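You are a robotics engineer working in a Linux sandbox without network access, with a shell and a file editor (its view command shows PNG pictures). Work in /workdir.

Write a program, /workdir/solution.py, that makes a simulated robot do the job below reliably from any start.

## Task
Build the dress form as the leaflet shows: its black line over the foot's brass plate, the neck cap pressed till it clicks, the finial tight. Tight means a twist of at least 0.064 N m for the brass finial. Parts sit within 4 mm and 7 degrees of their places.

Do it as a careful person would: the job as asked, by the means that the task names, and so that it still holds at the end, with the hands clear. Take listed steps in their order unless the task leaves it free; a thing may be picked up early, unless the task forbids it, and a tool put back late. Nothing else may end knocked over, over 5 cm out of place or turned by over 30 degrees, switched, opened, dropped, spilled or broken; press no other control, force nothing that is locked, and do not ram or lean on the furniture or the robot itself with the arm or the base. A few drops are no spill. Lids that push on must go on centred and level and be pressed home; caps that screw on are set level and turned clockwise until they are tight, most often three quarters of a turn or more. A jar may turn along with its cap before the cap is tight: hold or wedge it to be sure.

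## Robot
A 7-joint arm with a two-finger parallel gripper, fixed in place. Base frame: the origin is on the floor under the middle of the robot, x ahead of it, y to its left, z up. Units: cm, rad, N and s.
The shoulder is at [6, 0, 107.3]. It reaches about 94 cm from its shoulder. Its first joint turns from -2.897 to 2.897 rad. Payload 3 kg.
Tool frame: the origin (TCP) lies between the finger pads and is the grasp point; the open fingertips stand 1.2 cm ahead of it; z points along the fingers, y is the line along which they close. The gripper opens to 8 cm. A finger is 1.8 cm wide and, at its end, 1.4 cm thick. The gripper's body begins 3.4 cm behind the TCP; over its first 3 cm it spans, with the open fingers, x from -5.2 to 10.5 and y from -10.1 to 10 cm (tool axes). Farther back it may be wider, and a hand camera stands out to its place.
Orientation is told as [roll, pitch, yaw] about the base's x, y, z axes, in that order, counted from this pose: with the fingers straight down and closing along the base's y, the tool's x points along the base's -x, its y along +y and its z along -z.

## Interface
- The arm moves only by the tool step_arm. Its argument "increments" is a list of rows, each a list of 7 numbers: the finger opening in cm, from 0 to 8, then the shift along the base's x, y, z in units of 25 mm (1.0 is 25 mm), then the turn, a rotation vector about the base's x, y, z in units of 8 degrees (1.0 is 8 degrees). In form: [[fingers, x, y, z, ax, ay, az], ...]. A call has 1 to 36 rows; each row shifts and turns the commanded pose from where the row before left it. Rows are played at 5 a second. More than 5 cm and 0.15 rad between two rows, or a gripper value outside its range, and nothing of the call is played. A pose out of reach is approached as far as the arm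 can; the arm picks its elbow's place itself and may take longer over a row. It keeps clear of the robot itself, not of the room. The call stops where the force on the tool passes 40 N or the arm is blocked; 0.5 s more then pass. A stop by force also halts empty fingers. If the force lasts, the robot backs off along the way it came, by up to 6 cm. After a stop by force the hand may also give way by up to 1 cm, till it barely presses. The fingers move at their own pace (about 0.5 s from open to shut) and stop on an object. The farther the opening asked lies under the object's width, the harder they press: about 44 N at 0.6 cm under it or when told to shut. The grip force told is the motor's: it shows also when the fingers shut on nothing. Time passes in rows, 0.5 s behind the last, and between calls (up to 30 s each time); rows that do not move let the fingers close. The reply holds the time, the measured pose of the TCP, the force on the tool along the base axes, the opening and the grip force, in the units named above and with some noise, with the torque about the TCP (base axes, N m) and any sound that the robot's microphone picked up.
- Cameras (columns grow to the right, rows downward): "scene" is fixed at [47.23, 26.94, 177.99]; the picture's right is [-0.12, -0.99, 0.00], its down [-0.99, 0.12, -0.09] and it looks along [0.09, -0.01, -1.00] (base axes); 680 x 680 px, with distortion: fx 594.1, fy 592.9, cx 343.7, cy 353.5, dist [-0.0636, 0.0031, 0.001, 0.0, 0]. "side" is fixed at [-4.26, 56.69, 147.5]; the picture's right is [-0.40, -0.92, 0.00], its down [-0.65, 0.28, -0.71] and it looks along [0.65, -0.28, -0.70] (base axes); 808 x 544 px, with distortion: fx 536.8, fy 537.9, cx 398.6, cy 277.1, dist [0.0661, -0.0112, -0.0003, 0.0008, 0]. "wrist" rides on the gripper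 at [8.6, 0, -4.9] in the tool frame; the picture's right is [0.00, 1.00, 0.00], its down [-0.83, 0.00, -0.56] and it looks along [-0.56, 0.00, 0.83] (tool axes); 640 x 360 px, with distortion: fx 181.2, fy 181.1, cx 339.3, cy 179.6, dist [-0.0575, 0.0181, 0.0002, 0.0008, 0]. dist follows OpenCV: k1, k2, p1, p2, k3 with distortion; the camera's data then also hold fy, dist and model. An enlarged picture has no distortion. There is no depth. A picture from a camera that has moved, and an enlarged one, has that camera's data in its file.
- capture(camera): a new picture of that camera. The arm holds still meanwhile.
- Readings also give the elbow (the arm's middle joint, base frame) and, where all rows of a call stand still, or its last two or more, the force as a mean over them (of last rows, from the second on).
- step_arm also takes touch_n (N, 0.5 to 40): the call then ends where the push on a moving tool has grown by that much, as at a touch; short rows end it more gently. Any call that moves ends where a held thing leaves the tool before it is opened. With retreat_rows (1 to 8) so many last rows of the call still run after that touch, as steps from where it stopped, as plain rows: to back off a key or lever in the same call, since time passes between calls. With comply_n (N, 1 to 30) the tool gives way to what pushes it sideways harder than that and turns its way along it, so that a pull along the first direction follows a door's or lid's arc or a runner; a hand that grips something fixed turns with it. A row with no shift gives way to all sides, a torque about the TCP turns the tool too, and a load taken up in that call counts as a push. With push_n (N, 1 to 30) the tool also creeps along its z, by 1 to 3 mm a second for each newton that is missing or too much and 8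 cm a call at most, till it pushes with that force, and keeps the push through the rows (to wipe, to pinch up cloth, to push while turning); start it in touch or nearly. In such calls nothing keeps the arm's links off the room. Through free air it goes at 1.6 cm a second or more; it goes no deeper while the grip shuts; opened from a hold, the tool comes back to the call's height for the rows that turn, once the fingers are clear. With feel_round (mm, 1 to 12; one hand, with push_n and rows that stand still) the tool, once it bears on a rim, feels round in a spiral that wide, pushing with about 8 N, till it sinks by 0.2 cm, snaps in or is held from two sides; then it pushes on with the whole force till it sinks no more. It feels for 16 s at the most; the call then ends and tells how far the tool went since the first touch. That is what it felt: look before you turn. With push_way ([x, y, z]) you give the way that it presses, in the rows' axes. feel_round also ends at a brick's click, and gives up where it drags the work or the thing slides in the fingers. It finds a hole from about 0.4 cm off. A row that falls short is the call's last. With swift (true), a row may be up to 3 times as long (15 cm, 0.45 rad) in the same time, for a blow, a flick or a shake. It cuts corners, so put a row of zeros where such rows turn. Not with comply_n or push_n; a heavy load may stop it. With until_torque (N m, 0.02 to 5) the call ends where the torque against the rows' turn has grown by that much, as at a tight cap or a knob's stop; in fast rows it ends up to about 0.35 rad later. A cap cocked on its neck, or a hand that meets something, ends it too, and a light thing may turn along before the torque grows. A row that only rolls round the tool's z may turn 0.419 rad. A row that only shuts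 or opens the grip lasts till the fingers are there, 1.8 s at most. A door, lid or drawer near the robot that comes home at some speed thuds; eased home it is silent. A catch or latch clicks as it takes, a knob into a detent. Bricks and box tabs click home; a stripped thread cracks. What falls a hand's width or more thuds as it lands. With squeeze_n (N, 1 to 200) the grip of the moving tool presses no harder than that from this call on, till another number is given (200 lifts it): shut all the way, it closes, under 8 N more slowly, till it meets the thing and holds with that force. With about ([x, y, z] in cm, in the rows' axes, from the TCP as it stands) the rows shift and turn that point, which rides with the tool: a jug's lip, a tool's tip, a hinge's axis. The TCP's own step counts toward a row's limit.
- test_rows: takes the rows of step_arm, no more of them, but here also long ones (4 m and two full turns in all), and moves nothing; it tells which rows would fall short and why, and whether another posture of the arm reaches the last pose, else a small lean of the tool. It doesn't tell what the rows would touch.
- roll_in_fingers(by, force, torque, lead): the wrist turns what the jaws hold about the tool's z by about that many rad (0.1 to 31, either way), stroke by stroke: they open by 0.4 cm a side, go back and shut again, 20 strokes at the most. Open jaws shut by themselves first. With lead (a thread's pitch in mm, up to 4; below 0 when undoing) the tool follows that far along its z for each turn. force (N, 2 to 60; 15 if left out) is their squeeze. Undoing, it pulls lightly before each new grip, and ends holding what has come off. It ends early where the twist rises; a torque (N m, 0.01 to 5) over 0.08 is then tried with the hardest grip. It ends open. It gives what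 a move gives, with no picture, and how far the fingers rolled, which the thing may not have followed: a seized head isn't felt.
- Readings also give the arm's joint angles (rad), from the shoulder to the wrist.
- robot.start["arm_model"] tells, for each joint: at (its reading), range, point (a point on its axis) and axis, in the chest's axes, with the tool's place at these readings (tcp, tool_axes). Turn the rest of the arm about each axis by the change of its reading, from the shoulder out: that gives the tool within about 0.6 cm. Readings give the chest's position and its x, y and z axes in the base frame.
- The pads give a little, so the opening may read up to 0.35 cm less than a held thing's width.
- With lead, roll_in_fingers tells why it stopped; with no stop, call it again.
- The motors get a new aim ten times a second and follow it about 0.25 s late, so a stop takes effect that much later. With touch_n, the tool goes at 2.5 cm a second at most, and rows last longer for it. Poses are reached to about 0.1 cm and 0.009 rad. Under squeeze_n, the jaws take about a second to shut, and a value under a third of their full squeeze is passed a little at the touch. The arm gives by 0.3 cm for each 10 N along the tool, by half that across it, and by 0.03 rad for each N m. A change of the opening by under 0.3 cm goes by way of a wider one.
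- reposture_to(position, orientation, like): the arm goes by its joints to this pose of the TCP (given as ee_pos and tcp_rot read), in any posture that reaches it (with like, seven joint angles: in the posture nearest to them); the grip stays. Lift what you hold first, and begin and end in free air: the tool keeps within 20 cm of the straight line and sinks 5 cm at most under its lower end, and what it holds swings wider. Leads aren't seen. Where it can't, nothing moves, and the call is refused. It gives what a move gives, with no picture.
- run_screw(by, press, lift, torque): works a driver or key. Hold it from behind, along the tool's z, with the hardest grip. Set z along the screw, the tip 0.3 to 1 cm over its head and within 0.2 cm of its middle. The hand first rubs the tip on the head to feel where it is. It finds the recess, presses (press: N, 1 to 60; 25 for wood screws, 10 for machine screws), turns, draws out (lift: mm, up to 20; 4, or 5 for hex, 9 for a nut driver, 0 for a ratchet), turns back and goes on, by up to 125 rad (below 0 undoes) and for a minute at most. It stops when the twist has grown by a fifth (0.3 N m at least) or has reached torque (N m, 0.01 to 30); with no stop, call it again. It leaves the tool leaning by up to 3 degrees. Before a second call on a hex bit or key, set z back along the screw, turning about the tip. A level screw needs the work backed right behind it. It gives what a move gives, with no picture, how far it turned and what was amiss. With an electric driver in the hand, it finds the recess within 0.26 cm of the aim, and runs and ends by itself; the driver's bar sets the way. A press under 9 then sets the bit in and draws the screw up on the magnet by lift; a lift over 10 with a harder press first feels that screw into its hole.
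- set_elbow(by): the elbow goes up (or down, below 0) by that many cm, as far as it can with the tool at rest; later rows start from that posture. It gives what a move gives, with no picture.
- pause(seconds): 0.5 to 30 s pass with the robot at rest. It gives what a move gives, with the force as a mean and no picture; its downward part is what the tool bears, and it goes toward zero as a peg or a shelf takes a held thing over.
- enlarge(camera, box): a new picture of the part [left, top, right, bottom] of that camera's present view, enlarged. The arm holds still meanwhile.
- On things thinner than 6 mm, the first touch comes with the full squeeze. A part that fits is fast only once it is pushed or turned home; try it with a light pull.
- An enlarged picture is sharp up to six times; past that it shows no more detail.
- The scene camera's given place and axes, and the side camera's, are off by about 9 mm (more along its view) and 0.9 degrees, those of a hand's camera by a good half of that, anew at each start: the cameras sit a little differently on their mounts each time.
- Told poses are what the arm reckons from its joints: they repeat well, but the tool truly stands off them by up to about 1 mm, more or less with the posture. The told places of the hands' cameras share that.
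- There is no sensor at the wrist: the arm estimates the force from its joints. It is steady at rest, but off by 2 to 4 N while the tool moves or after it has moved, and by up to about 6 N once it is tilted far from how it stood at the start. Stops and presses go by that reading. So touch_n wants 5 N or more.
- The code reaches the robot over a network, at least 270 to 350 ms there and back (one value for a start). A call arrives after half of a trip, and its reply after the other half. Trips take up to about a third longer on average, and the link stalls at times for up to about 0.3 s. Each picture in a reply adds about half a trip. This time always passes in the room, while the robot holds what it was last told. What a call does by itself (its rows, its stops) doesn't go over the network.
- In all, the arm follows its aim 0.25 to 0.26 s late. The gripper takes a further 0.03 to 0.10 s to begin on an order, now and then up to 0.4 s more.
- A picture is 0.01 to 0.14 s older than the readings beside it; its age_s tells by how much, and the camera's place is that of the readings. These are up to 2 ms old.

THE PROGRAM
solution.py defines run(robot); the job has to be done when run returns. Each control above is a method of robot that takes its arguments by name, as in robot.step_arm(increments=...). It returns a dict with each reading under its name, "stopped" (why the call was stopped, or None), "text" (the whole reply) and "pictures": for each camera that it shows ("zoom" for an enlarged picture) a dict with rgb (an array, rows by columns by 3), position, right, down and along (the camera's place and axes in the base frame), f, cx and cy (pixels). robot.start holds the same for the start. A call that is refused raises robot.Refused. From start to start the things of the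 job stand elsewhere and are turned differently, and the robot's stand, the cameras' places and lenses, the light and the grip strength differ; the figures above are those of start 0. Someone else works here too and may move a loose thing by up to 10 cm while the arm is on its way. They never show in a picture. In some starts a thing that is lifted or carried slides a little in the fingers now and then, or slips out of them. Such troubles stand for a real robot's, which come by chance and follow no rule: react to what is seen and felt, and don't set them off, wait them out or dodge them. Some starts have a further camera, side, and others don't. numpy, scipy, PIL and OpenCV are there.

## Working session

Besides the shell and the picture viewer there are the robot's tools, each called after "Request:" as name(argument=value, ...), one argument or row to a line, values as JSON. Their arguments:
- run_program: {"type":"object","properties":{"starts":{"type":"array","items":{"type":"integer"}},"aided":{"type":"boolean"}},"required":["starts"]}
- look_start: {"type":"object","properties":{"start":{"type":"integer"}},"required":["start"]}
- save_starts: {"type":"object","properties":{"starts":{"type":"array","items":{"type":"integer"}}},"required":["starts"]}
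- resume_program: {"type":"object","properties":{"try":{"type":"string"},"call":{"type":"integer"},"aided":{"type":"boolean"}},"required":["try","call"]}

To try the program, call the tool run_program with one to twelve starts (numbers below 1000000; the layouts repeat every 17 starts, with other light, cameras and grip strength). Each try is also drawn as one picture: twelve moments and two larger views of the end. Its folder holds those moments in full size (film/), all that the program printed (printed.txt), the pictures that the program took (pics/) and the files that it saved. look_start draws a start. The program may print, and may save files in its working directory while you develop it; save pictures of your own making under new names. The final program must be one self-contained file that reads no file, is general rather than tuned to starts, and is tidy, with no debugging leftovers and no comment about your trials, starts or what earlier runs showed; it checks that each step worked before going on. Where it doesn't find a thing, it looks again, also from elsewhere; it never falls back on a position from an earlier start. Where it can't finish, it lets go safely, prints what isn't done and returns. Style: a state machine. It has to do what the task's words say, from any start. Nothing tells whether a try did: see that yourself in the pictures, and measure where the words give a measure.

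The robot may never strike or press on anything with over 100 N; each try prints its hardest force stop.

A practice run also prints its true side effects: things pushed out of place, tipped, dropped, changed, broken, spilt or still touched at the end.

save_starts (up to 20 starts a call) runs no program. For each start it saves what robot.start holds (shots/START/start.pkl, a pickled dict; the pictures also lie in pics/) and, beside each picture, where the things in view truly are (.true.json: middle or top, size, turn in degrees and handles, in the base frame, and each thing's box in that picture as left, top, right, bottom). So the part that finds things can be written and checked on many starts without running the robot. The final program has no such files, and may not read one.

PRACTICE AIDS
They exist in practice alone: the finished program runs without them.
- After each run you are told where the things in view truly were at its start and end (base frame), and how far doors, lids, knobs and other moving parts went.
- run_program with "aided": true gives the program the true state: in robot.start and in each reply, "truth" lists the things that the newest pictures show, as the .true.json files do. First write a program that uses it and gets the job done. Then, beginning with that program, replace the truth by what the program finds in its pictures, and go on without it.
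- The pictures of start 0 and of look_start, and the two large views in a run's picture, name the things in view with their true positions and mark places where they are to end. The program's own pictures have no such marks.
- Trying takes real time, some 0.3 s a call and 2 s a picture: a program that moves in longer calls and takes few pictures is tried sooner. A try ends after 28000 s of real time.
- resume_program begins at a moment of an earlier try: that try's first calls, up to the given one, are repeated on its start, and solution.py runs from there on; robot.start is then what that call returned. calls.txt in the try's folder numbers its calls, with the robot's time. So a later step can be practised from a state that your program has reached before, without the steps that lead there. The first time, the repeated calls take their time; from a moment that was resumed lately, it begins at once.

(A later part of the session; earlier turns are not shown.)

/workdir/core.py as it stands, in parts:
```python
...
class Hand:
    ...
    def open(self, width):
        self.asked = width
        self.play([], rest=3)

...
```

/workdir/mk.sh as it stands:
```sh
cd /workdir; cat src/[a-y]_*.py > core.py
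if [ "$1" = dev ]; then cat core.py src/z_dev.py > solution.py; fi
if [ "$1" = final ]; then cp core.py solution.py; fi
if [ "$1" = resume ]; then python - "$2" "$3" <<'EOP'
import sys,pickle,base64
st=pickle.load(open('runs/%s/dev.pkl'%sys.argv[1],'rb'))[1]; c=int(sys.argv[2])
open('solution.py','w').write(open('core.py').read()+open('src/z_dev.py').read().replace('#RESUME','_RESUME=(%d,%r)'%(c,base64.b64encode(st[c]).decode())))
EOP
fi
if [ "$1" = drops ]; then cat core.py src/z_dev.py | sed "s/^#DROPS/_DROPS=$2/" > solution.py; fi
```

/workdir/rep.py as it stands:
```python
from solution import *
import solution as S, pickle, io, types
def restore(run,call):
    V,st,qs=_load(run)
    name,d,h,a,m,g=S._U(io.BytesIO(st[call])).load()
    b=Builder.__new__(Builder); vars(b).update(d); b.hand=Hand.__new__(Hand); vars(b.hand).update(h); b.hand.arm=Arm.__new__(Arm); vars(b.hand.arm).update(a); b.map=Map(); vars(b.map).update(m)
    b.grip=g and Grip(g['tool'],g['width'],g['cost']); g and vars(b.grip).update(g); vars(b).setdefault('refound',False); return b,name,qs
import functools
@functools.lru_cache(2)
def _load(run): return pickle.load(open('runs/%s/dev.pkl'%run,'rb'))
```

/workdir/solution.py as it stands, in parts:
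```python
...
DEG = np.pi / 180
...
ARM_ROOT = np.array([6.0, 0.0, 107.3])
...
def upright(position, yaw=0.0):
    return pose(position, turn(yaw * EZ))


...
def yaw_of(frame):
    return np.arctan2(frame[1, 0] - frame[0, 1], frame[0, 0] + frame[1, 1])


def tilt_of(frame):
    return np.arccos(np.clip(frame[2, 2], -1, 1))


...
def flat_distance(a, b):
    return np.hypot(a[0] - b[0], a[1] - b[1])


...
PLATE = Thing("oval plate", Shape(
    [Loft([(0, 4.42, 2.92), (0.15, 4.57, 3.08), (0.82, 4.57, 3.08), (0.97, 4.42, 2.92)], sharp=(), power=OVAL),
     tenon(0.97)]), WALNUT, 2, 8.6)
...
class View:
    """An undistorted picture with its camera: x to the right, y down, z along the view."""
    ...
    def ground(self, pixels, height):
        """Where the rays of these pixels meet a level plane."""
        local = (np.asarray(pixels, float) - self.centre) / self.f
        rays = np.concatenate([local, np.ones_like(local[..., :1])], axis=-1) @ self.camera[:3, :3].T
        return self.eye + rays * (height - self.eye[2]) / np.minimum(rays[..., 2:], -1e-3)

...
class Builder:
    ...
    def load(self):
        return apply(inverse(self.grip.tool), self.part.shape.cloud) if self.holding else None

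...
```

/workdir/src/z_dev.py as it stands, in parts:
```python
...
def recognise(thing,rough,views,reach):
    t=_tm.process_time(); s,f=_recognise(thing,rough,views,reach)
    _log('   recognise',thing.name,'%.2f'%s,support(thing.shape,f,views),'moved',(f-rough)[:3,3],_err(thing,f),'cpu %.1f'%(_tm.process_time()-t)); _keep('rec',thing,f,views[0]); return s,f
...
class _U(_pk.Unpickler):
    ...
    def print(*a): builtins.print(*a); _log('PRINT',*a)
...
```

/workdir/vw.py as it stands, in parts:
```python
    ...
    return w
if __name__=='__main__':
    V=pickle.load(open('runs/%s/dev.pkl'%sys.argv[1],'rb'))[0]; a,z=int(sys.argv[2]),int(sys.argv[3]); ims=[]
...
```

```bash
cd /workdir && awk '{printf "%s:%s:%s ", $1,$2,substr($4,1,4)} END{print ""}' <(sed -n 290,880p runs/040_start700/calls.txt) | fold -w 200 | head -60; ls runs/040_start700/pics | head -5; ls runs/040_start700/pics | tail -4; cat runs/040_start700/pics/$(ls runs/040_start700/pics | grep json | tail -1)
```

```text
290:554.6:repo 291:555.0:enla 292:557.2:step 293:559.0:repo 294:560.7:step 295:562.0:repo 296:562.4:enla 297:563.8:step 298:567.0:step 299:569.3:step 300:571.4:step 301:571.7:enla 302:575.8:step 303:5
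77.3:repo 304:578.7:step 305:580.3:repo 306:580.6:enla 307:581.2:enla 308:582.8:step 309:584.1:step 310:585.3:step 311:586.6:step 312:587.8:step 313:593.3:step 314:595.0:step 315:596.8:step 316:599.8:
step 317:601.3:repo 318:601.7:enla 319:605.8:step 320:607.2:repo 321:607.5:enla 322:611.5:step 323:611.8:enla 324:615.7:step 325:617.2:repo 326:618.5:step 327:618.8:enla 328:621.5:step 329:621.8:enla 
330:623.4:step 331:626.6:step 332:628.9:step 333:631.0:step 334:631.4:enla 335:635.4:step 336:635.7:enla 337:636.3:enla 338:638.0:step 339:639.2:step 340:640.5:step 341:641.7:step 342:642.9:step 343:6
48.5:step 344:650.1:step 345:652.0:step 346:655.0:step 347:655.4:enla 348:659.0:step 349:660.5:repo 350:662.0:step 351:662.3:enla 352:668.0:step 353:669.5:repo 354:669.8:enla 355:673.7:step 356:675.2:
repo 357:675.6:enla 358:678.1:step 359:678.4:enla 360:679.9:step 361:683.1:step 362:685.4:step 363:687.5:step 364:687.9:enla 365:693.0:step 366:694.4:repo 367:694.8:enla 368:695.2:enla 369:696.9:step 
370:698.1:step 371:699.3:step 372:700.6:step 373:701.8:step 374:707.4:step 375:709.2:step 376:711.0:step 377:714.1:step 378:714.4:enla 379:718.4:step 380:718.8:enla 381:723.9:step 382:725.5:repo 383:7
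25.9:enla 384:729.8:step 385:731.2:repo 386:731.6:enla 387:734.8:step 388:736.3:step 389:736.6:enla 390:738.0:step 391:741.4:step 392:743.7:step 393:745.3:step 394:745.6:enla 395:750.6:step 396:750.9:
enla 397:751.4:enla 398:753.2:step 399:754.4:step 400:755.8:step 401:757.0:step 402:758.3:step 403:763.8:step 404:765.5:step 405:767.3:step 406:769.1:step 407:769.5:enla 408:773.4:step 409:774.8:repo 
410:775.2:enla 411:777.6:step 412:779.3:step 413:780.6:step 414:781.9:step 415:783.1:step 416:786.0:step 417:787.8:step 418:789.0:step 419:790.8:step 420:791.1:enla 421:794.5:step 422:796.0:repo 423:7
97.6:step 424:798.0:enla 425:802.6:step 426:802.9:enla 427:804.5:step 428:806.1:repo 429:807.8:step 430:809.2:repo 431:811.6:step 432:813.1:repo 433:814.4:step 434:814.7:enla 435:817.6:step 436:819.1:
step 437:819.5:enla 438:820.8:step 439:824.1:step 440:826.4:step 441:828.3:step 442:828.6:enla 443:832.2:step 444:833.8:repo 445:836.5:step 446:837.8:repo 447:838.1:enla 448:838.7:enla 449:840.5:step 
450:841.8:step 451:843.0:step 452:844.3:step 453:845.6:step 454:848.1:step 455:851.0:step 456:868.0:step 457:869.2:step 458:871.4:step 459:873.2:step 460:875.1:step 461:876.5:repo 462:876.9:enla 463:8
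80.2:step 464:881.7:repo 465:883.4:step 466:883.7:enla 467:886.0:step 468:887.5:repo 469:889.0:step 470:889.2:enla 471:892.1:step 472:893.5:repo 473:895.4:step 474:896.8:repo 475:898.5:step 476:900.0:
repo 477:900.3:enla 478:902.6:step 479:904.5:step 480:906.0:repo 481:908.3:step 482:909.8:repo 483:912.3:step 484:913.7:repo 485:915.8:step 486:916.1:enla 487:916.6:enla 488:917.0:enla 489:917.5:enla 
490:918.0:enla 491:918.5:enla 492:919.0:enla 493:919.4:enla 494:919.9:enla 495:929.7:step 496:931.2:repo 497:934.1:step 498:934.5:enla 499:937.7:step 500:939.2:repo 501:941.1:step 502:942.5:repo 503:9
44.2:step 504:945.7:repo 505:947.1:step 506:947.5:enla 507:950.9:step 508:952.5:step 509:955.1:step 510:956.6:repo 511:959.2:step 512:960.6:repo 513:961.0:enla 514:961.6:enla 515:962.1:enla 516:962.6:
enla 517:963.1:enla 518:963.7:enla 519:967.6:step 520:967.9:enla 521:971.0:step 522:972.6:repo 523:974.4:step 524:974.8:enla 525:977.1:step 526:978.5:repo 527:980.0:step 528:980.4:enla 529:983.8:step 
530:985.3:repo 531:987.2:step 532:988.8:repo 533:989.1:enla 534:991.1:step 535:993.4:step 536:994.9:repo 537:997.6:step 538:997.9:enla 539:998.4:enla 540:998.9:enla 541:999.4:enla 542:1000.0:enla 543:
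1000.5:enla 544:1001.0:enla 545:1001.5:enla 546:1002.0:enla 547:1012.4:step 548:1012.7:enla 549:1016.0:step 550:1017.5:repo 551:1019.2:step 552:1020.6:repo 553:1022.5:step 554:1024.0:repo 555:1025.4:s
tep 556:1025.7:enla 557:1029.1:step 558:1030.8:step 559:1034.3:step 560:1035.7:repo 561:1037.0:step 562:1038.6:repo 563:1040.4:step 564:1040.9:enla 565:1041.4:enla 566:1041.9:enla 567:1042.5:enla 568:
1042.9:enla 569:1043.4:enla 570:1052.7:step 571:1054.1:repo 572:1056.2:step 573:1056.6:enla 574:1062.0:step 575:1062.3:enla 576:1085.4:step 577:1086.7:repo 578:1087.0:enla 579:1091.3:step 580:1091.6:e
nla 581:1094.7:step 582:1095.0:enla 583:1096.5:step 584:1099.7:step 585:1102.0:step 586:1104.1:step 587:1104.5:enla 588:1111.5:step 589:1112.9:repo 590:1114.2:step 591:1114.5:enla 592:1117.1:step 593:
1120.0:step 594:1121.7:step 595:1123.6:step 596:1127.9:step 597:1129.3:repo 598:1129.8:enla 599:1134.0:step 600:1135.5:repo 601:1136.7:step 602:1137.1:enla 603:1144.7:step 604:1145.0:enla 605:1146.5:s
tep 606:1149.7:step 607:1152.0:step 608:1154.0:step 609:1154.3:enla 610:1159.8:step 611:1161.0:step 612:1161.3:enla 613:1164.0:step 614:1167.5:step 615:1169.1:step 616:1170.9:step 617:1175.2:step 618:
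1175.5:enla 619:1179.8:step 620:1181.0:repo 621:1181.4:enla 622:1187.8:step 623:1188.2:enla 624:1189.5:step 625:1192.8:step 626:1195.1:step 627:1197.1:step 628:1197.4:enla 629:1201.9:step 630:1203.7:r
epo 631:1205.9:step 632:1207.2:step 633:1207.5:enla 634:1210.1:step 635:1213.4:step 636:1215.0:step 637:1217.0:step 638:1221.8:step 639:1223.3:repo 640:1226.1:step 641:1226.5:enla 642:1231.8:step 643:
1233.2:repo 644:1233.5:enla 645:1240.8:step 646:1242.2:step 647:1242.7:enla 648:1244.1:step 649:1247.6:step 650:1249.8:step 651:1251.6:step 652:1252.1:enla 653:1261.4:step 654:1262.9:step 655:1264.1:s
tep 656:1264.5:enla 657:1266.9:step 658:1272.8:step 659:1274.5:step 660:1276.5:step 661:1279.7:step 662:1281.4:repo 663:1284.8:step 664:1286.3:repo 665:1289.2:step 666:1289.5:enla 667:1293.8:step 668:
1295.5:repo 669:1296.8:step 670:1297.2:enla 671:1301.2:step 672:1302.7:repo 673:1306.4:step 674:1308.1:repo 675:1308.5:enla 676:1309.9:step 677:1313.1:step 678:1315.4:step 679:1317.4:step 680:1317.8:e
nla 681:1321.9:step 682:1323.4:repo 683:1327.7:step 684:1328.0:enla 685:1328.5:enla 686:1330.2:step 687:1331.5:step 688:1332.7:step 689:1333.9:step 690:1335.2:step 691:1340.6:step 692:1342.3:step 693:
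1344.2:step 694:1347.3:step 695:1347.7:enla 696:1352.0:step 697:1352.4:enla 698:1355.7:step 699:1357.1:repo 700:1359.8:step 701:1360.2:enla 702:1363.4:step 703:1364.8:repo 704:1366.9:step 705:1367.3:e
nla 706:1370.2:step 707:1371.6:repo 708:1374.7:step 709:1376.2:repo 710:1379.3:step 711:1380.8:repo 712:1382.2:step 713:1382.6:enla 714:1384.0:step 715:1387.3:step 716:1389.5:step 717:1391.5:step 718:
1391.9:enla 719:1399.2:step 720:1400.7:repo 721:1403.2:step 722:1404.8:repo 723:1406.2:step 724:1407.7:repo 725:1409.0:step 726:1410.6:repo 727:1411.8:step 728:1413.4:repo 729:1413.7:enla 730:1414.2:e
nla 731:1415.9:step 732:1417.1:step 733:1418.4:step 734:1419.7:step 735:1420.9:step 736:1426.4:step 737:1428.0:step 738:1429.9:step 739:1432.9:step 740:1434.5:repo 741:1434.8:enla 742:1438.3:step 743:
1439.8:repo 744:1441.5:step 745:1441.8:enla 746:1446.2:step 747:1447.6:repo 748:1448.0:enla 749:1452.2:step 750:1452.6:enla 751:1455.3:step 752:1455.7:enla 753:1457.1:step 754:1460.3:step 755:1462.8:s
tep 756:1464.8:step 757:1465.2:enla 758:1472.6:step 759:1472.9:enla 760:1473.5:enla 761:1475.1:step 762:1476.3:step 763:1477.6:step 764:1478.8:step 765:1480.1:step 766:1485.9:step 767:1487.5:step 768:
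1489.4:step 769:1492.5:step 770:1492.8:enla 771:1496.0:step 772:1497.5:repo 773:1499.5:step 774:1499.9:enla 775:1503.8:step 776:1505.4:repo 777:1507.9:step 778:1509.4:repo 779:1511.7:step 780:1513.2:r
epo 781:1515.3:step 782:1516.8:repo 783:1517.2:enla 784:1517.8:enla 785:1518.3:enla 786:1518.9:enla 787:1519.5:enla 788:1520.0:enla 789:1520.5:enla 790:1521.0:enla 791:1521.5:enla 792:1535.6:step 793:
1537.2:repo 794:1541.4:step 795:1541.8:enla 796:1546.4:step 797:1548.0:repo 798:1550.2:step 799:1551.6:repo 800:1552.9:step 801:1553.3:enla 802:1557.7:step 803:1559.3:step 804:1563.6:step 805:1565.1:r
epo 806:1565.5:enla 807:1566.0:enla 808:1566.4:enla 809:1566.9:enla 810:1567.4:enla 811:1567.9:enla 812:1573.7:step 813:1574.1:enla 814:1577.5:step 815:1579.1:repo 816:1580.7:step 817:1581.0:enla 818:
1585.2:step 819:1586.7:repo 820:1589.0:step 821:1589.3:enla 822:1594.7:step 823:1595.0:enla 824:1604.4:step 825:1605.8:repo 826:1607.3:step 827:1607.7:enla 828:1609.1:step 829:1612.3:step 830:1614.5:s
tep 831:1616.3:step 832:1616.7:enla 833:1619.2:step 834:1623.6:repo 835:1625.0:step 836:1629.2:repo 837:1633.7:step 838:1635.2:repo 839:1639.1:step 840:1640.6:repo 841:1640.9:enla 842:1641.4:enla 843:
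1643.5:step 844:1644.7:step 845:1646.0:step 846:1647.2:step 847:1648.4:step 848:1651.0:step 849:1652.6:step 850:1654.4:step 851:1658.1:step 852:1658.5:enla 853:1662.5:step 854:1664.0:repo 855:1664.3:e
nla 856:1666.9:step 857:1668.5:step 858:1669.8:step 859:1671.0:step 860:1672.3:step 861:1702.1:roll 862:1705.7:step 863:1735.3:roll 864:1739.0:step 865:1768.0:roll 866:1771.7:step 867:1800.6:roll 868:
1804.2:step 869:1833.2:roll 870:1836.8:step 871:1866.0:roll 872:1869.7:step 873:1898.7:roll 874:1902.4:step 875:1931.6:roll 876:1935.3:step 877:1936.8:step 878:1938.6:step 879:1940.5:step 880:1940.8:e
nla 
000_scene.json
000_scene.png
000_side.json
000_side.png
000_wrist.json
975_zoom.json
975_zoom.png
978_zoom.json
978_zoom.png
{"position": [63.05, 14.02, 119.56], "right": [-0.5008, -0.8655, -0.0014], "down": [-0.5676, 0.3271, 0.7555], "along": [-0.6535, 0.3792, -0.6551], "f": 1071.1, "cx": 343.3, "cy": 302.3, "age_s": 0.034}
```

```bash
cd /workdir && cat > pv.py <<'EOF'
import sys,glob,cv2,numpy as np,re
run=sys.argv[1]; calls=[int(c) for c in sys.argv[2:]]
lines=[l.split() for l in open(f'runs/{run}/calls.txt')]
pics=sorted(glob.glob(f'runs/{run}/pics/*_zoom.png'),key=lambda p:int(re.search(r'(\d+)_zoom',p)[1]))
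enl=[int(l[0]) for l in lines if l[3].startswith('enlarge')]
print(len(pics),len(enl))
ims=[]
for c in calls:
    p=pics[enl.index(c)]; im=cv2.imread(p); s=min(480/im.shape[1],320/im.shape[0]); im=cv2.resize(im,None,fx=s,fy=s)
    k=np.zeros((320,480,3),np.uint8); k[:im.shape[0],:im.shape[1]]=im; cv2.putText(k,f'{c} {p[-13:]}',(4,14),0,0.5,(0,0,255),1); ims.append(k)
ims+=[0*ims[0]]*(-len(ims)%3)
cv2.imwrite('v/pv.png',np.vstack([np.hstack(ims[i:i+3]) for i in range(0,len(ims),3)]))
EOF
python pv.py 040_start700 420 424 434 437 442 447 448 462 466 470 477 498
```

```text
236 236
```

View /workdir/v/pv.png

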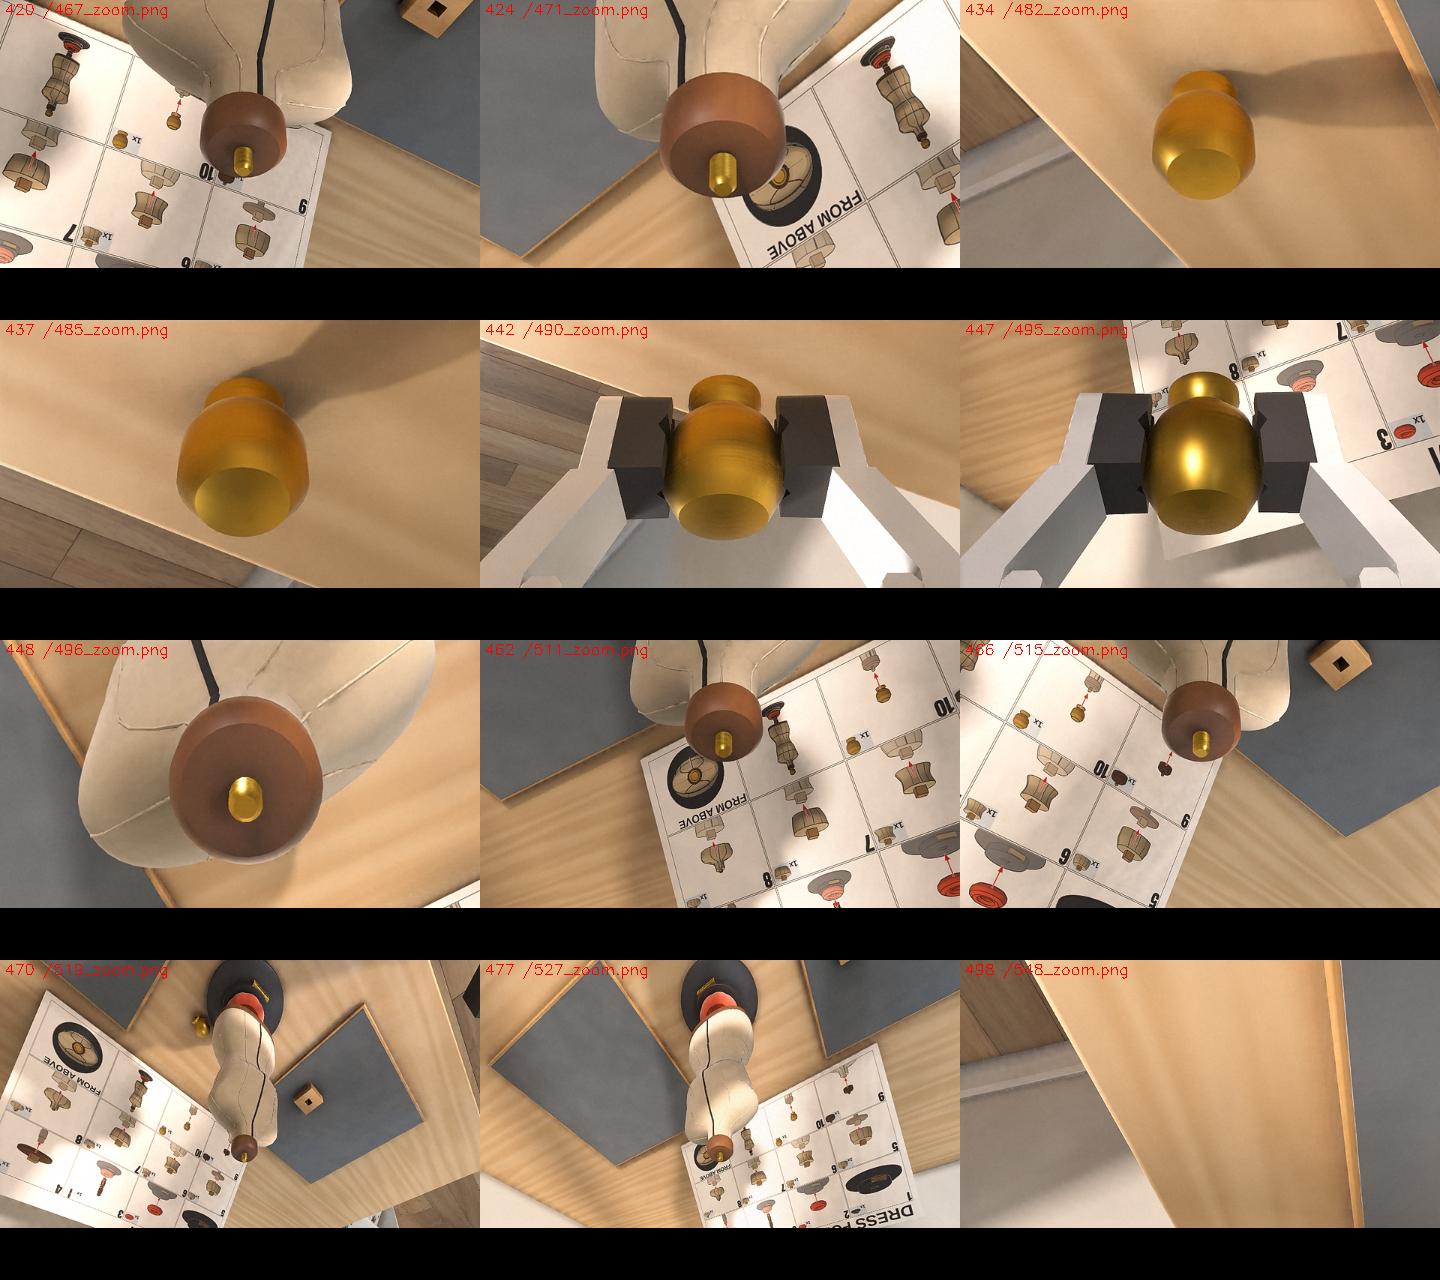

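```bash
cd /workdir && python pv.py 040_start700 817 821 823 827 832 841 842 852 855 880 1044 1073 2>&1 | tail -1; sed -n '876,890p;1040,1075p' runs/040_start700/calls.txt | awk '{printf "%s:%s:%s ", $1,$2,substr($4,1,4)}'
```

```text
ValueError: 1044 is not in list
876:1935.3:step 877:1936.8:step 878:1938.6:step 879:1940.5:step 880:1940.8:enla 881:1944.0:step 882:1945.5:repo 883:1947.6:step 884:1947.9:enla 885:1951.7:step 886:1953.3:step 887:1954.6:step 888:1955.8:step 889:1957.1:step 890:1986.7:roll 1040:3595.5:step 1041:3624.4:roll 1042:3628.1:step 1043:3629.5:step 1044:3631.3:step 1045:3633.2:step 1046:3633.6:enla 1047:3636.7:step 1048:3638.2:repo 1049:3640.1:step 1050:3640.4:enla 1051:3644.1:step 1052:3645.8:step 1053:3647.0:step 1054:3648.2:step 1055:3649.4:step 1056:3678.8:roll 1057:3682.5:step 1058:3711.7:roll 1059:3715.4:step 1060:3744.6:roll 1061:3748.2:step 1062:3777.5:roll 1063:3781.3:step 1064:3810.4:roll 1065:3814.1:step 1066:3844.1:roll 1067:3847.8:step 1068:3876.9:roll 1069:3880.6:step 1070:3909.6:roll 1071:3913.3:step 1072:3914.8:step 1073:3916.6:step 1074:3918.8:step 1075:3920.3:repo 
```

```bash
cd /workdir && python pv.py 040_start700 817 821 823 827 832 841 842 852 855 880 884 1050
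```

```text
236 236
```

View /workdir/v/pv.png

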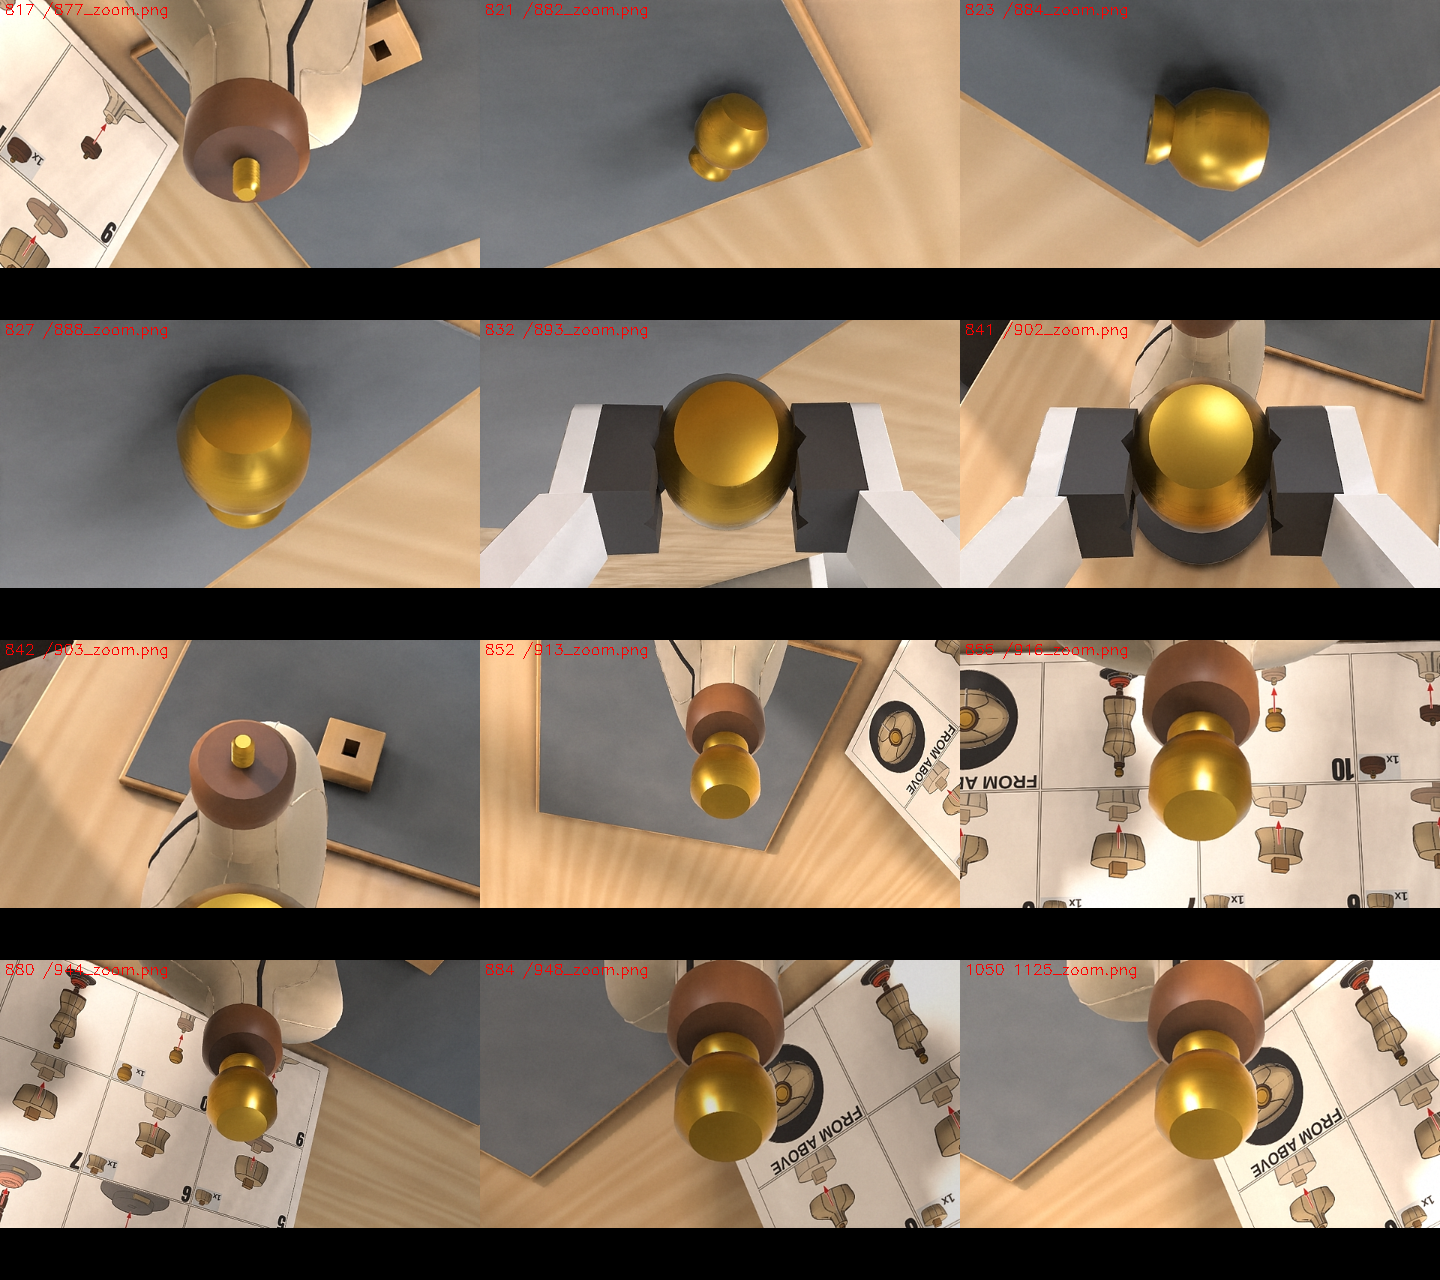

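```bash
cd /workdir && sed -n '120,250p' runs/040_start707/calls.txt | awk '{printf "%s:%s:%s ", $1,$2,substr($4,1,4)}' | fold -w 200; echo; cat runs/040_start707/printed.txt
```

```text
120:236.6:step 121:237.0:enla 122:240.0:step 123:241.5:step 124:241.8:enla 125:243.5:step 126:245.2:step 127:247.1:step 128:248.5:repo 129:248.9:enla 130:256.2:step 131:257.7:repo 132:258.9:step 133:2
59.3:enla 134:266.9:step 135:268.5:step 136:275.1:step 137:276.7:repo 138:280.9:step 139:282.5:repo 140:285.6:step 141:285.9:enla 142:286.4:enla 143:287.0:enla 144:287.5:enla 145:288.0:enla 146:288.5:
enla 147:289.1:enla 148:289.6:enla 149:290.1:enla 150:300.0:step 151:301.5:repo 152:304.6:step 153:306.1:repo 154:309.4:step 155:310.9:repo 156:314.9:step 157:315.3:enla 158:318.0:step 159:319.5:repo 
160:321.8:step 161:323.1:repo 162:323.5:enla 163:335.9:step 164:337.5:repo 165:338.9:step 166:340.4:step 167:344.8:step 168:349.7:step 169:351.8:step 170:355.4:step 171:356.9:repo 172:360.3:step 173:3
60.7:enla 174:363.7:step 175:365.2:repo 176:366.9:step 177:367.2:enla 178:384.7:step 179:385.1:enla 180:388.8:step 181:390.3:repo 182:392.0:step 183:392.3:enla 184:410.6:step 185:411.0:enla 186:414.7:
step 187:416.2:repo 188:417.9:step 189:418.2:enla 190:436.1:step 191:436.4:enla 192:439.9:step 193:441.4:repo 194:443.2:step 195:443.6:enla 196:462.4:step 197:462.9:enla 198:466.7:step 199:468.3:repo 
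200:469.8:step 201:470.2:enla 202:487.6:step 203:488.0:enla 204:491.5:step 205:493.0:repo 206:494.9:step 207:495.2:enla 208:512.8:step 209:513.1:enla 210:516.8:step 211:518.3:repo 212:520.0:step 213:5
20.3:enla 214:537.1:step 215:537.5:enla 216:541.1:step 217:542.8:repo 218:544.5:step 219:544.8:enla 220:561.7:step 221:562.0:enla 222:565.5:step 223:567.0:repo 224:568.8:step 225:569.2:enla 226:586.5:
step 227:586.8:enla 228:590.7:step 229:592.2:repo 230:593.7:step 231:594.0:enla 232:611.2:step 233:611.5:enla 234:614.8:step 235:616.3:repo 236:618.4:step 237:618.7:enla 238:636.2:step 239:636.5:enla 
240:640.4:step 241:641.8:repo 242:643.4:step 243:643.8:enla 244:660.6:step 245:661.0:enla 246:664.5:step 247:666.0:repo 248:667.8:step 249:668.2:enla 250:688.5:step 
oval plate, grasp: it is no longer where it was measured
oval plate, inspect: it is not where it was thought to be
Not done: the oval plate, the hip section, the waist section, the bust section, the shoulder section, the neck cap, the finial, the check of the black line over the brass plate
```

View /workdir/runs/040_start707/film.png

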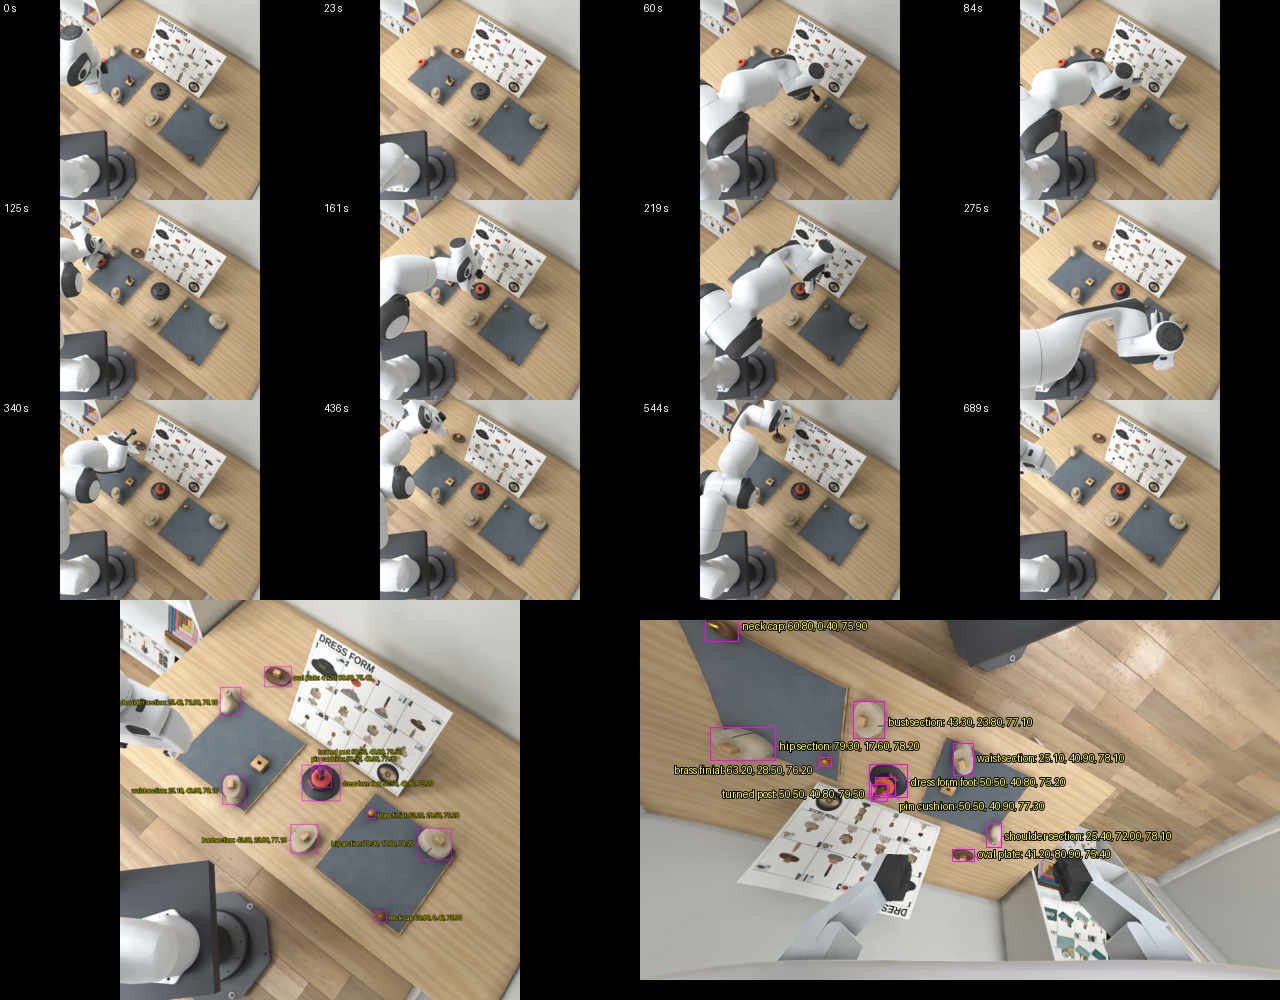

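```bash
cd /workdir && sh mk.sh dev && cat > t51.py <<'EOF'
from rep import *
import glob,re,json
def pic(run,c):
    lines=[l.split() for l in open(f'runs/{run}/calls.txt')]
    pics=sorted(glob.glob(f'runs/{run}/pics/*_zoom.png'),key=lambda p:int(re.search(r'(\d+)_zoom',p)[1]))
    enl=[int(l[0]) for l in lines if l[3].startswith('enlarge')]
    p=pics[enl.index(c)]; d=json.load(open(p[:-3]+'json')); d['rgb']=np.ascontiguousarray(cv2.imread(p)[:,:,::-1]); return d
if __name__=='__main__':
  for c in (157,162,173,177):
    v=View(pic('040_start707',c)); g=v.ground(v.size/2,75)
    s,f=recognise(PLATE,upright([g[0],g[1],74]),[v],5)
    print(c,round(s,2),f[:3,3].round(1),round(yaw_of(f)/DEG),round(tilt_of(f)/DEG),flat_distance(f[:3,3],ARM_ROOT).round(1))
EOF
python t51.py; python pv.py 040_start707 121 124 129 157 162 173; cat src/z_dev.py; cp final_040.py solution.py
```

```text
157 0.86 [40.8 75.3 73.8] 146 1 83.0
162 0.92 [40.8 75.2 73.8] 146 1 82.8
173 0.92 [41.  80.8 73.8] 142 1 88.1
177 0.83 [41.2 81.1 73.7] 141 2 88.4
74 74

# ================================================================ DEV ONLY
import pickle as _pk, time as _tm, base64 as _b64, os as _os
np.set_printoptions(precision=2, suppress=True, linewidth=200)
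_NAMES={'dress form foot':FOOT,'pin cushion':CUSHION,'turned post':POST,'oval plate':PLATE,'hip section':HIP,'waist section':WAIST,'bust section':BUST,'shoulder section':SHOULDER,'neck cap':CAP,'brass finial':FINIAL}
_ALL=[FOOT,*PARTS,HOLDER,LEAFLET,*BOARDS,POST_IN_HOLDER]
_D=dict(calls=0,truth={},clock=0,log=[],views=[],states={})
_RESUME=None; _LIMIT=1500; _DROPS={}
#DROPS
#RESUME
def _log(*a):
    _D['log'].append(' '.join(str(x) for x in a))
class _Robot:
    def __init__(s,r): s.r=r; s.start=r.start; s.Refused=r.Refused
    def __getattr__(s,n):
        def f(**kw):
            slip=False
            if n=='step_arm' and _D.get('drop') is not None:
                rows=kw['increments']; k=_D['drop']
                if k<len(rows)-1:
                    rows=rows[:k+3][:30]; rows=rows+[[0.]*7]*(k+3-len(rows))
                    kw['increments']=rows[:k]+[[min(_D['width']+1.2,8)]+r[1:] for r in rows[k:]]+[[min(_D['width']+1.2,8)]+[0.]*6]*2+[[0.]*7]*5; slip=True; _D['drop']=None
                else: _D['drop']=k-(len(rows)-1)
            rep=getattr(s.r,n)(**kw)
            if slip: rep=dict(rep,stopped='FORCED DROP'); _log('FORCED DROP')
            _D['calls']+=1; _D['clock']=rep.get('clock',_D['clock']); _D['reply']=rep
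            for t in rep.get('truth') or []:
                if t['name'] in _NAMES: _D['truth'][_NAMES[t['name']]]=t
            opts={k:v for k,v in kw.items() if k not in('increments','box','camera','push_way','position','orientation','like')}
            if n!='enlarge' and n!='capture' and (opts or rep.get('stopped') or rep.get('heard') or 'leant' in rep['text']):
                extra=[l for l in rep['text'].split('\n') if not l.startswith(('clock','ee_pos','tcp_rot','contact','wrist_t','opening','gripper','joint','elbow','chest','mean','truth','hardest','joints'))]
                _log('     #%d'%_D['calls'],n,opts,rep['ee_pos'],'F',rep['contact_force'],'open',rep['opening'],' | '.join(extra)[:300])
            if 'joint angles' in rep: _D['q']=rep['joint angles']; _D.setdefault('qs',[]).append((_D['calls'],rep['ee_pos'],rep['tcp_rot'],rep['joint angles'],rep['elbow'],rep['text']))
            return rep
        return f
def _err(thing,frame):
    t=_D['truth'].get(thing)
    if t is None: return ''
    c=apply(frame,(thing.shape.low+thing.shape.high)/2)
    y=wrap(thing.turns*(yaw_of(frame)-t['yaw']*DEG))/max(thing.turns,1)/DEG
    return 'err %s yaw %.1f tilt %.1f/%s'%(c-t['centre'],y,tilt_of(frame)/DEG,t['tilt'])
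def _keep(tag,thing,frame,view):
    ok,jpg=cv2.imencode('.jpg',view.rgb[:,:,::-1],[1,93])
    _D['views'].append(dict(tag=tag,call=_D['calls'],thing=_ALL.index(thing),frame=frame,jpg=jpg,f=view.f,centre=view.centre,camera=view.camera,tool=view.tool,
        covers=[([i for i,t in enumerate(_ALL) if t.shape is sh] or [(b.low,b.high) for b in sh.solids],fr) for sh,fr in view.covers],truth=_D['truth'].get(thing)))
_recognise=recognise
def recognise(thing,rough,views,reach):
    t=_tm.process_time(); s,f=_recognise(thing,rough,views,reach)
    _log('   recognise',thing.name,'%.2f'%s,support(thing.shape,f,views),'moved',(f-rough)[:3,3],_err(thing,f),'cpu %.1f'%(_tm.process_time()-t)); _keep('rec',thing,f,views[0]); return s,f
_find_form=find_form
def find_form(parts,foot,views):
    s,f=_find_form(parts,foot,views); g=f@upright(parts[-1].seat*EZ); _log('   find_form %.2f'%s,_err(parts[-1],g))
    for v in views: _keep('form',parts[-1],g,v)
    return s,f
_rightway=rightway
def rightway(thing,frame,views):
    f,m=_rightway(thing,frame,views); _log('   rightway %.2f'%m,_err(thing,f)); return f,m
_in_hand=in_hand
def in_hand(thing,expected,view):
    s,h=_in_hand(thing,expected,view); d=h@inverse(expected)
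    _log('   in_hand %.2f'%s,'shift',apply(h,thing.shape.middle)-apply(expected,thing.shape.middle),'turn',turn_vector(d[:3,:3])/DEG,_err(thing,view.tool@h)); _keep('hand',thing,view.tool@h,view); return s,h
_calibrate=calibrate
def calibrate(shape,frame,views,told,mount):
    f,m=_calibrate(shape,frame,views,told,mount); e=inverse(told)@m
    _log('   calib',e[:3,3],turn_vector(e[:3,:3])/DEG,support(shape,f,views),_err(FOOT,f)); _keep('cal',FOOT,f,views[-1]); return f,m
_fit=fit
def fit(shape,frame,views,slack,error,pivot=None):
    f=_fit(shape,frame,views,slack,error,pivot)
    import sys
    who=sys._getframe(1).f_code.co_name
    if who in('grasp','seat','turned_in_form'):
        thing=[t for t in _ALL if t.shape is shape][0]
        _log('   fit',who,thing.name,support(shape,f,views),'moved',(f-frame)[:3,3],'%.1f'%(wrap(yaw_of(f)-yaw_of(frame))/DEG),_err(thing,f))
        for v in views: _keep(who,thing,f,v)
    return f
_creep=Hand.creep
def _c(self,goal,way=EZ,step=0.12):
    a=(self.tool-goal)[:3,3]; r=_creep(self,goal,way,step); _log('   creep from',a,'to',(self.tool-goal)[:3,3],'turn',turn_vector(self.tool[:3,:3]@goal[:3,:3].T)/DEG); return r
Hand.creep=_c
_locate=Overview.locate
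def _l(self,things):
    r=_locate(self,things)
    for t in things: _log('   located',t.name,*(() if t not in r else (r[t][:3,3],'tilt %.0f'%(tilt_of(r[t])/DEG),_err(POST if t is POST_IN_HOLDER else t,r[t]))))
    cv2.imwrite('overview_%d.jpg'%_D['calls'],self.view.rgb[:,:,::-1])
    return r
Overview.locate=_l
class _P(_pk.Pickler):
    def persistent_id(s,o): return _ALL.index(o) if isinstance(o,Thing) else o.name if isinstance(o,State) else None
class _U(_pk.Unpickler):
    def persistent_load(s,i): return State[i] if isinstance(i,str) else _ALL[i]
def _dump(b,state):
    import io; f=io.BytesIO()
    d={k:v for k,v in vars(b).items() if k not in('robot','hand','arm','map','grip')}
    _P(f).dump((state.name,d,{k:v for k,v in vars(b.hand).items() if k not in('robot','lens','arm')},vars(b.hand.arm),vars(b.map),b.grip and vars(b.grip))); return f.getvalue()
def run(robot):
    import io,traceback,builtins
    robot=_Robot(robot); global print
    def print(*a): builtins.print(*a); _log('PRINT',*a)
    if _RESUME:
        name,d,h,a,m,g=_U(io.BytesIO(_b64.b64decode(_RESUME[1]))).load()
        b=Builder.__new__(Builder); vars(b).update(d); b.robot=robot; b.hand=Hand(robot); vars(b.hand).update(h); vars(b.hand.arm).update(a); b.map=Map(); vars(b.map).update(m)
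        b.grip=g and Grip(g['tool'],g['width'],g['cost']); g and vars(b.grip).update(g); vars(b).setdefault('refound',False); state=State[name]; _D['calls']=_RESUME[0]+1
    else: b,state=Builder(robot),State.START
    t0=_tm.time(); _rng=np.random.default_rng(int(abs(robot.start['pictures']['scene']['position'][0])*100) if not _RESUME else 0)
    try:
        while state is not State.END and _D['calls']<_LIMIT and _tm.time()-t0<2700:
            try: _D['states'][_D['calls']]=_dump(b,state)
            except Exception as e: _log('dump failed',e)
            q=np.array(_D.get('q',[0]*7)); dq=q-b.hand.arm.solve([b.hand.tool])[0][0]
            _log('== #%d t=%.0f real %.0f'%(_D['calls'],_D['clock'],_tm.time()-t0),state.name,b.part.name,'staging' if b.staging else '','j3 %.2f dq %.2f'%(q[2],np.abs(dq).max()),
                 'grip pitch %.0f cost %.1f%s'%(b.grip.pitch/DEG,b.grip.cost,' PINCH'*b.grip.pinch) if state is State.GRASP else 'lean %.0f'%(tilt_of(b.goal)/DEG) if state is State.PUT_ASIDE else '')
            _D['drop']=None
            if state is State.CARRY and b.visits[state,b.part]==0 and b.holding and _rng.random()<_DROPS.get(b.part.name[:3],0): _D['drop']=int(_rng.integers(0,9)); _D['width']=b.grip.width
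            state=b.step(state)
    except Exception: print(traceback.format_exc())
    if _D['truth'] and FOOT in _D['truth']:
        F=_D['truth'][FOOT]
        _log('TRUE yaws',[(t.name[:4],round(wrap(t.turns*(v['yaw']-F['yaw'])*DEG)/t.turns/DEG)) for t,v in _D['truth'].items() if t.turns])
    open('log.txt','w').write('\n'.join(_D['log'])); _pk.dump((_D['views'],_D['states'],_D.get('qs')),open('dev.pkl','wb'))
    print('real %.0f s, clock %.0f, calls %d'%(_tm.time()-t0,_D['clock'],_D['calls']))
```

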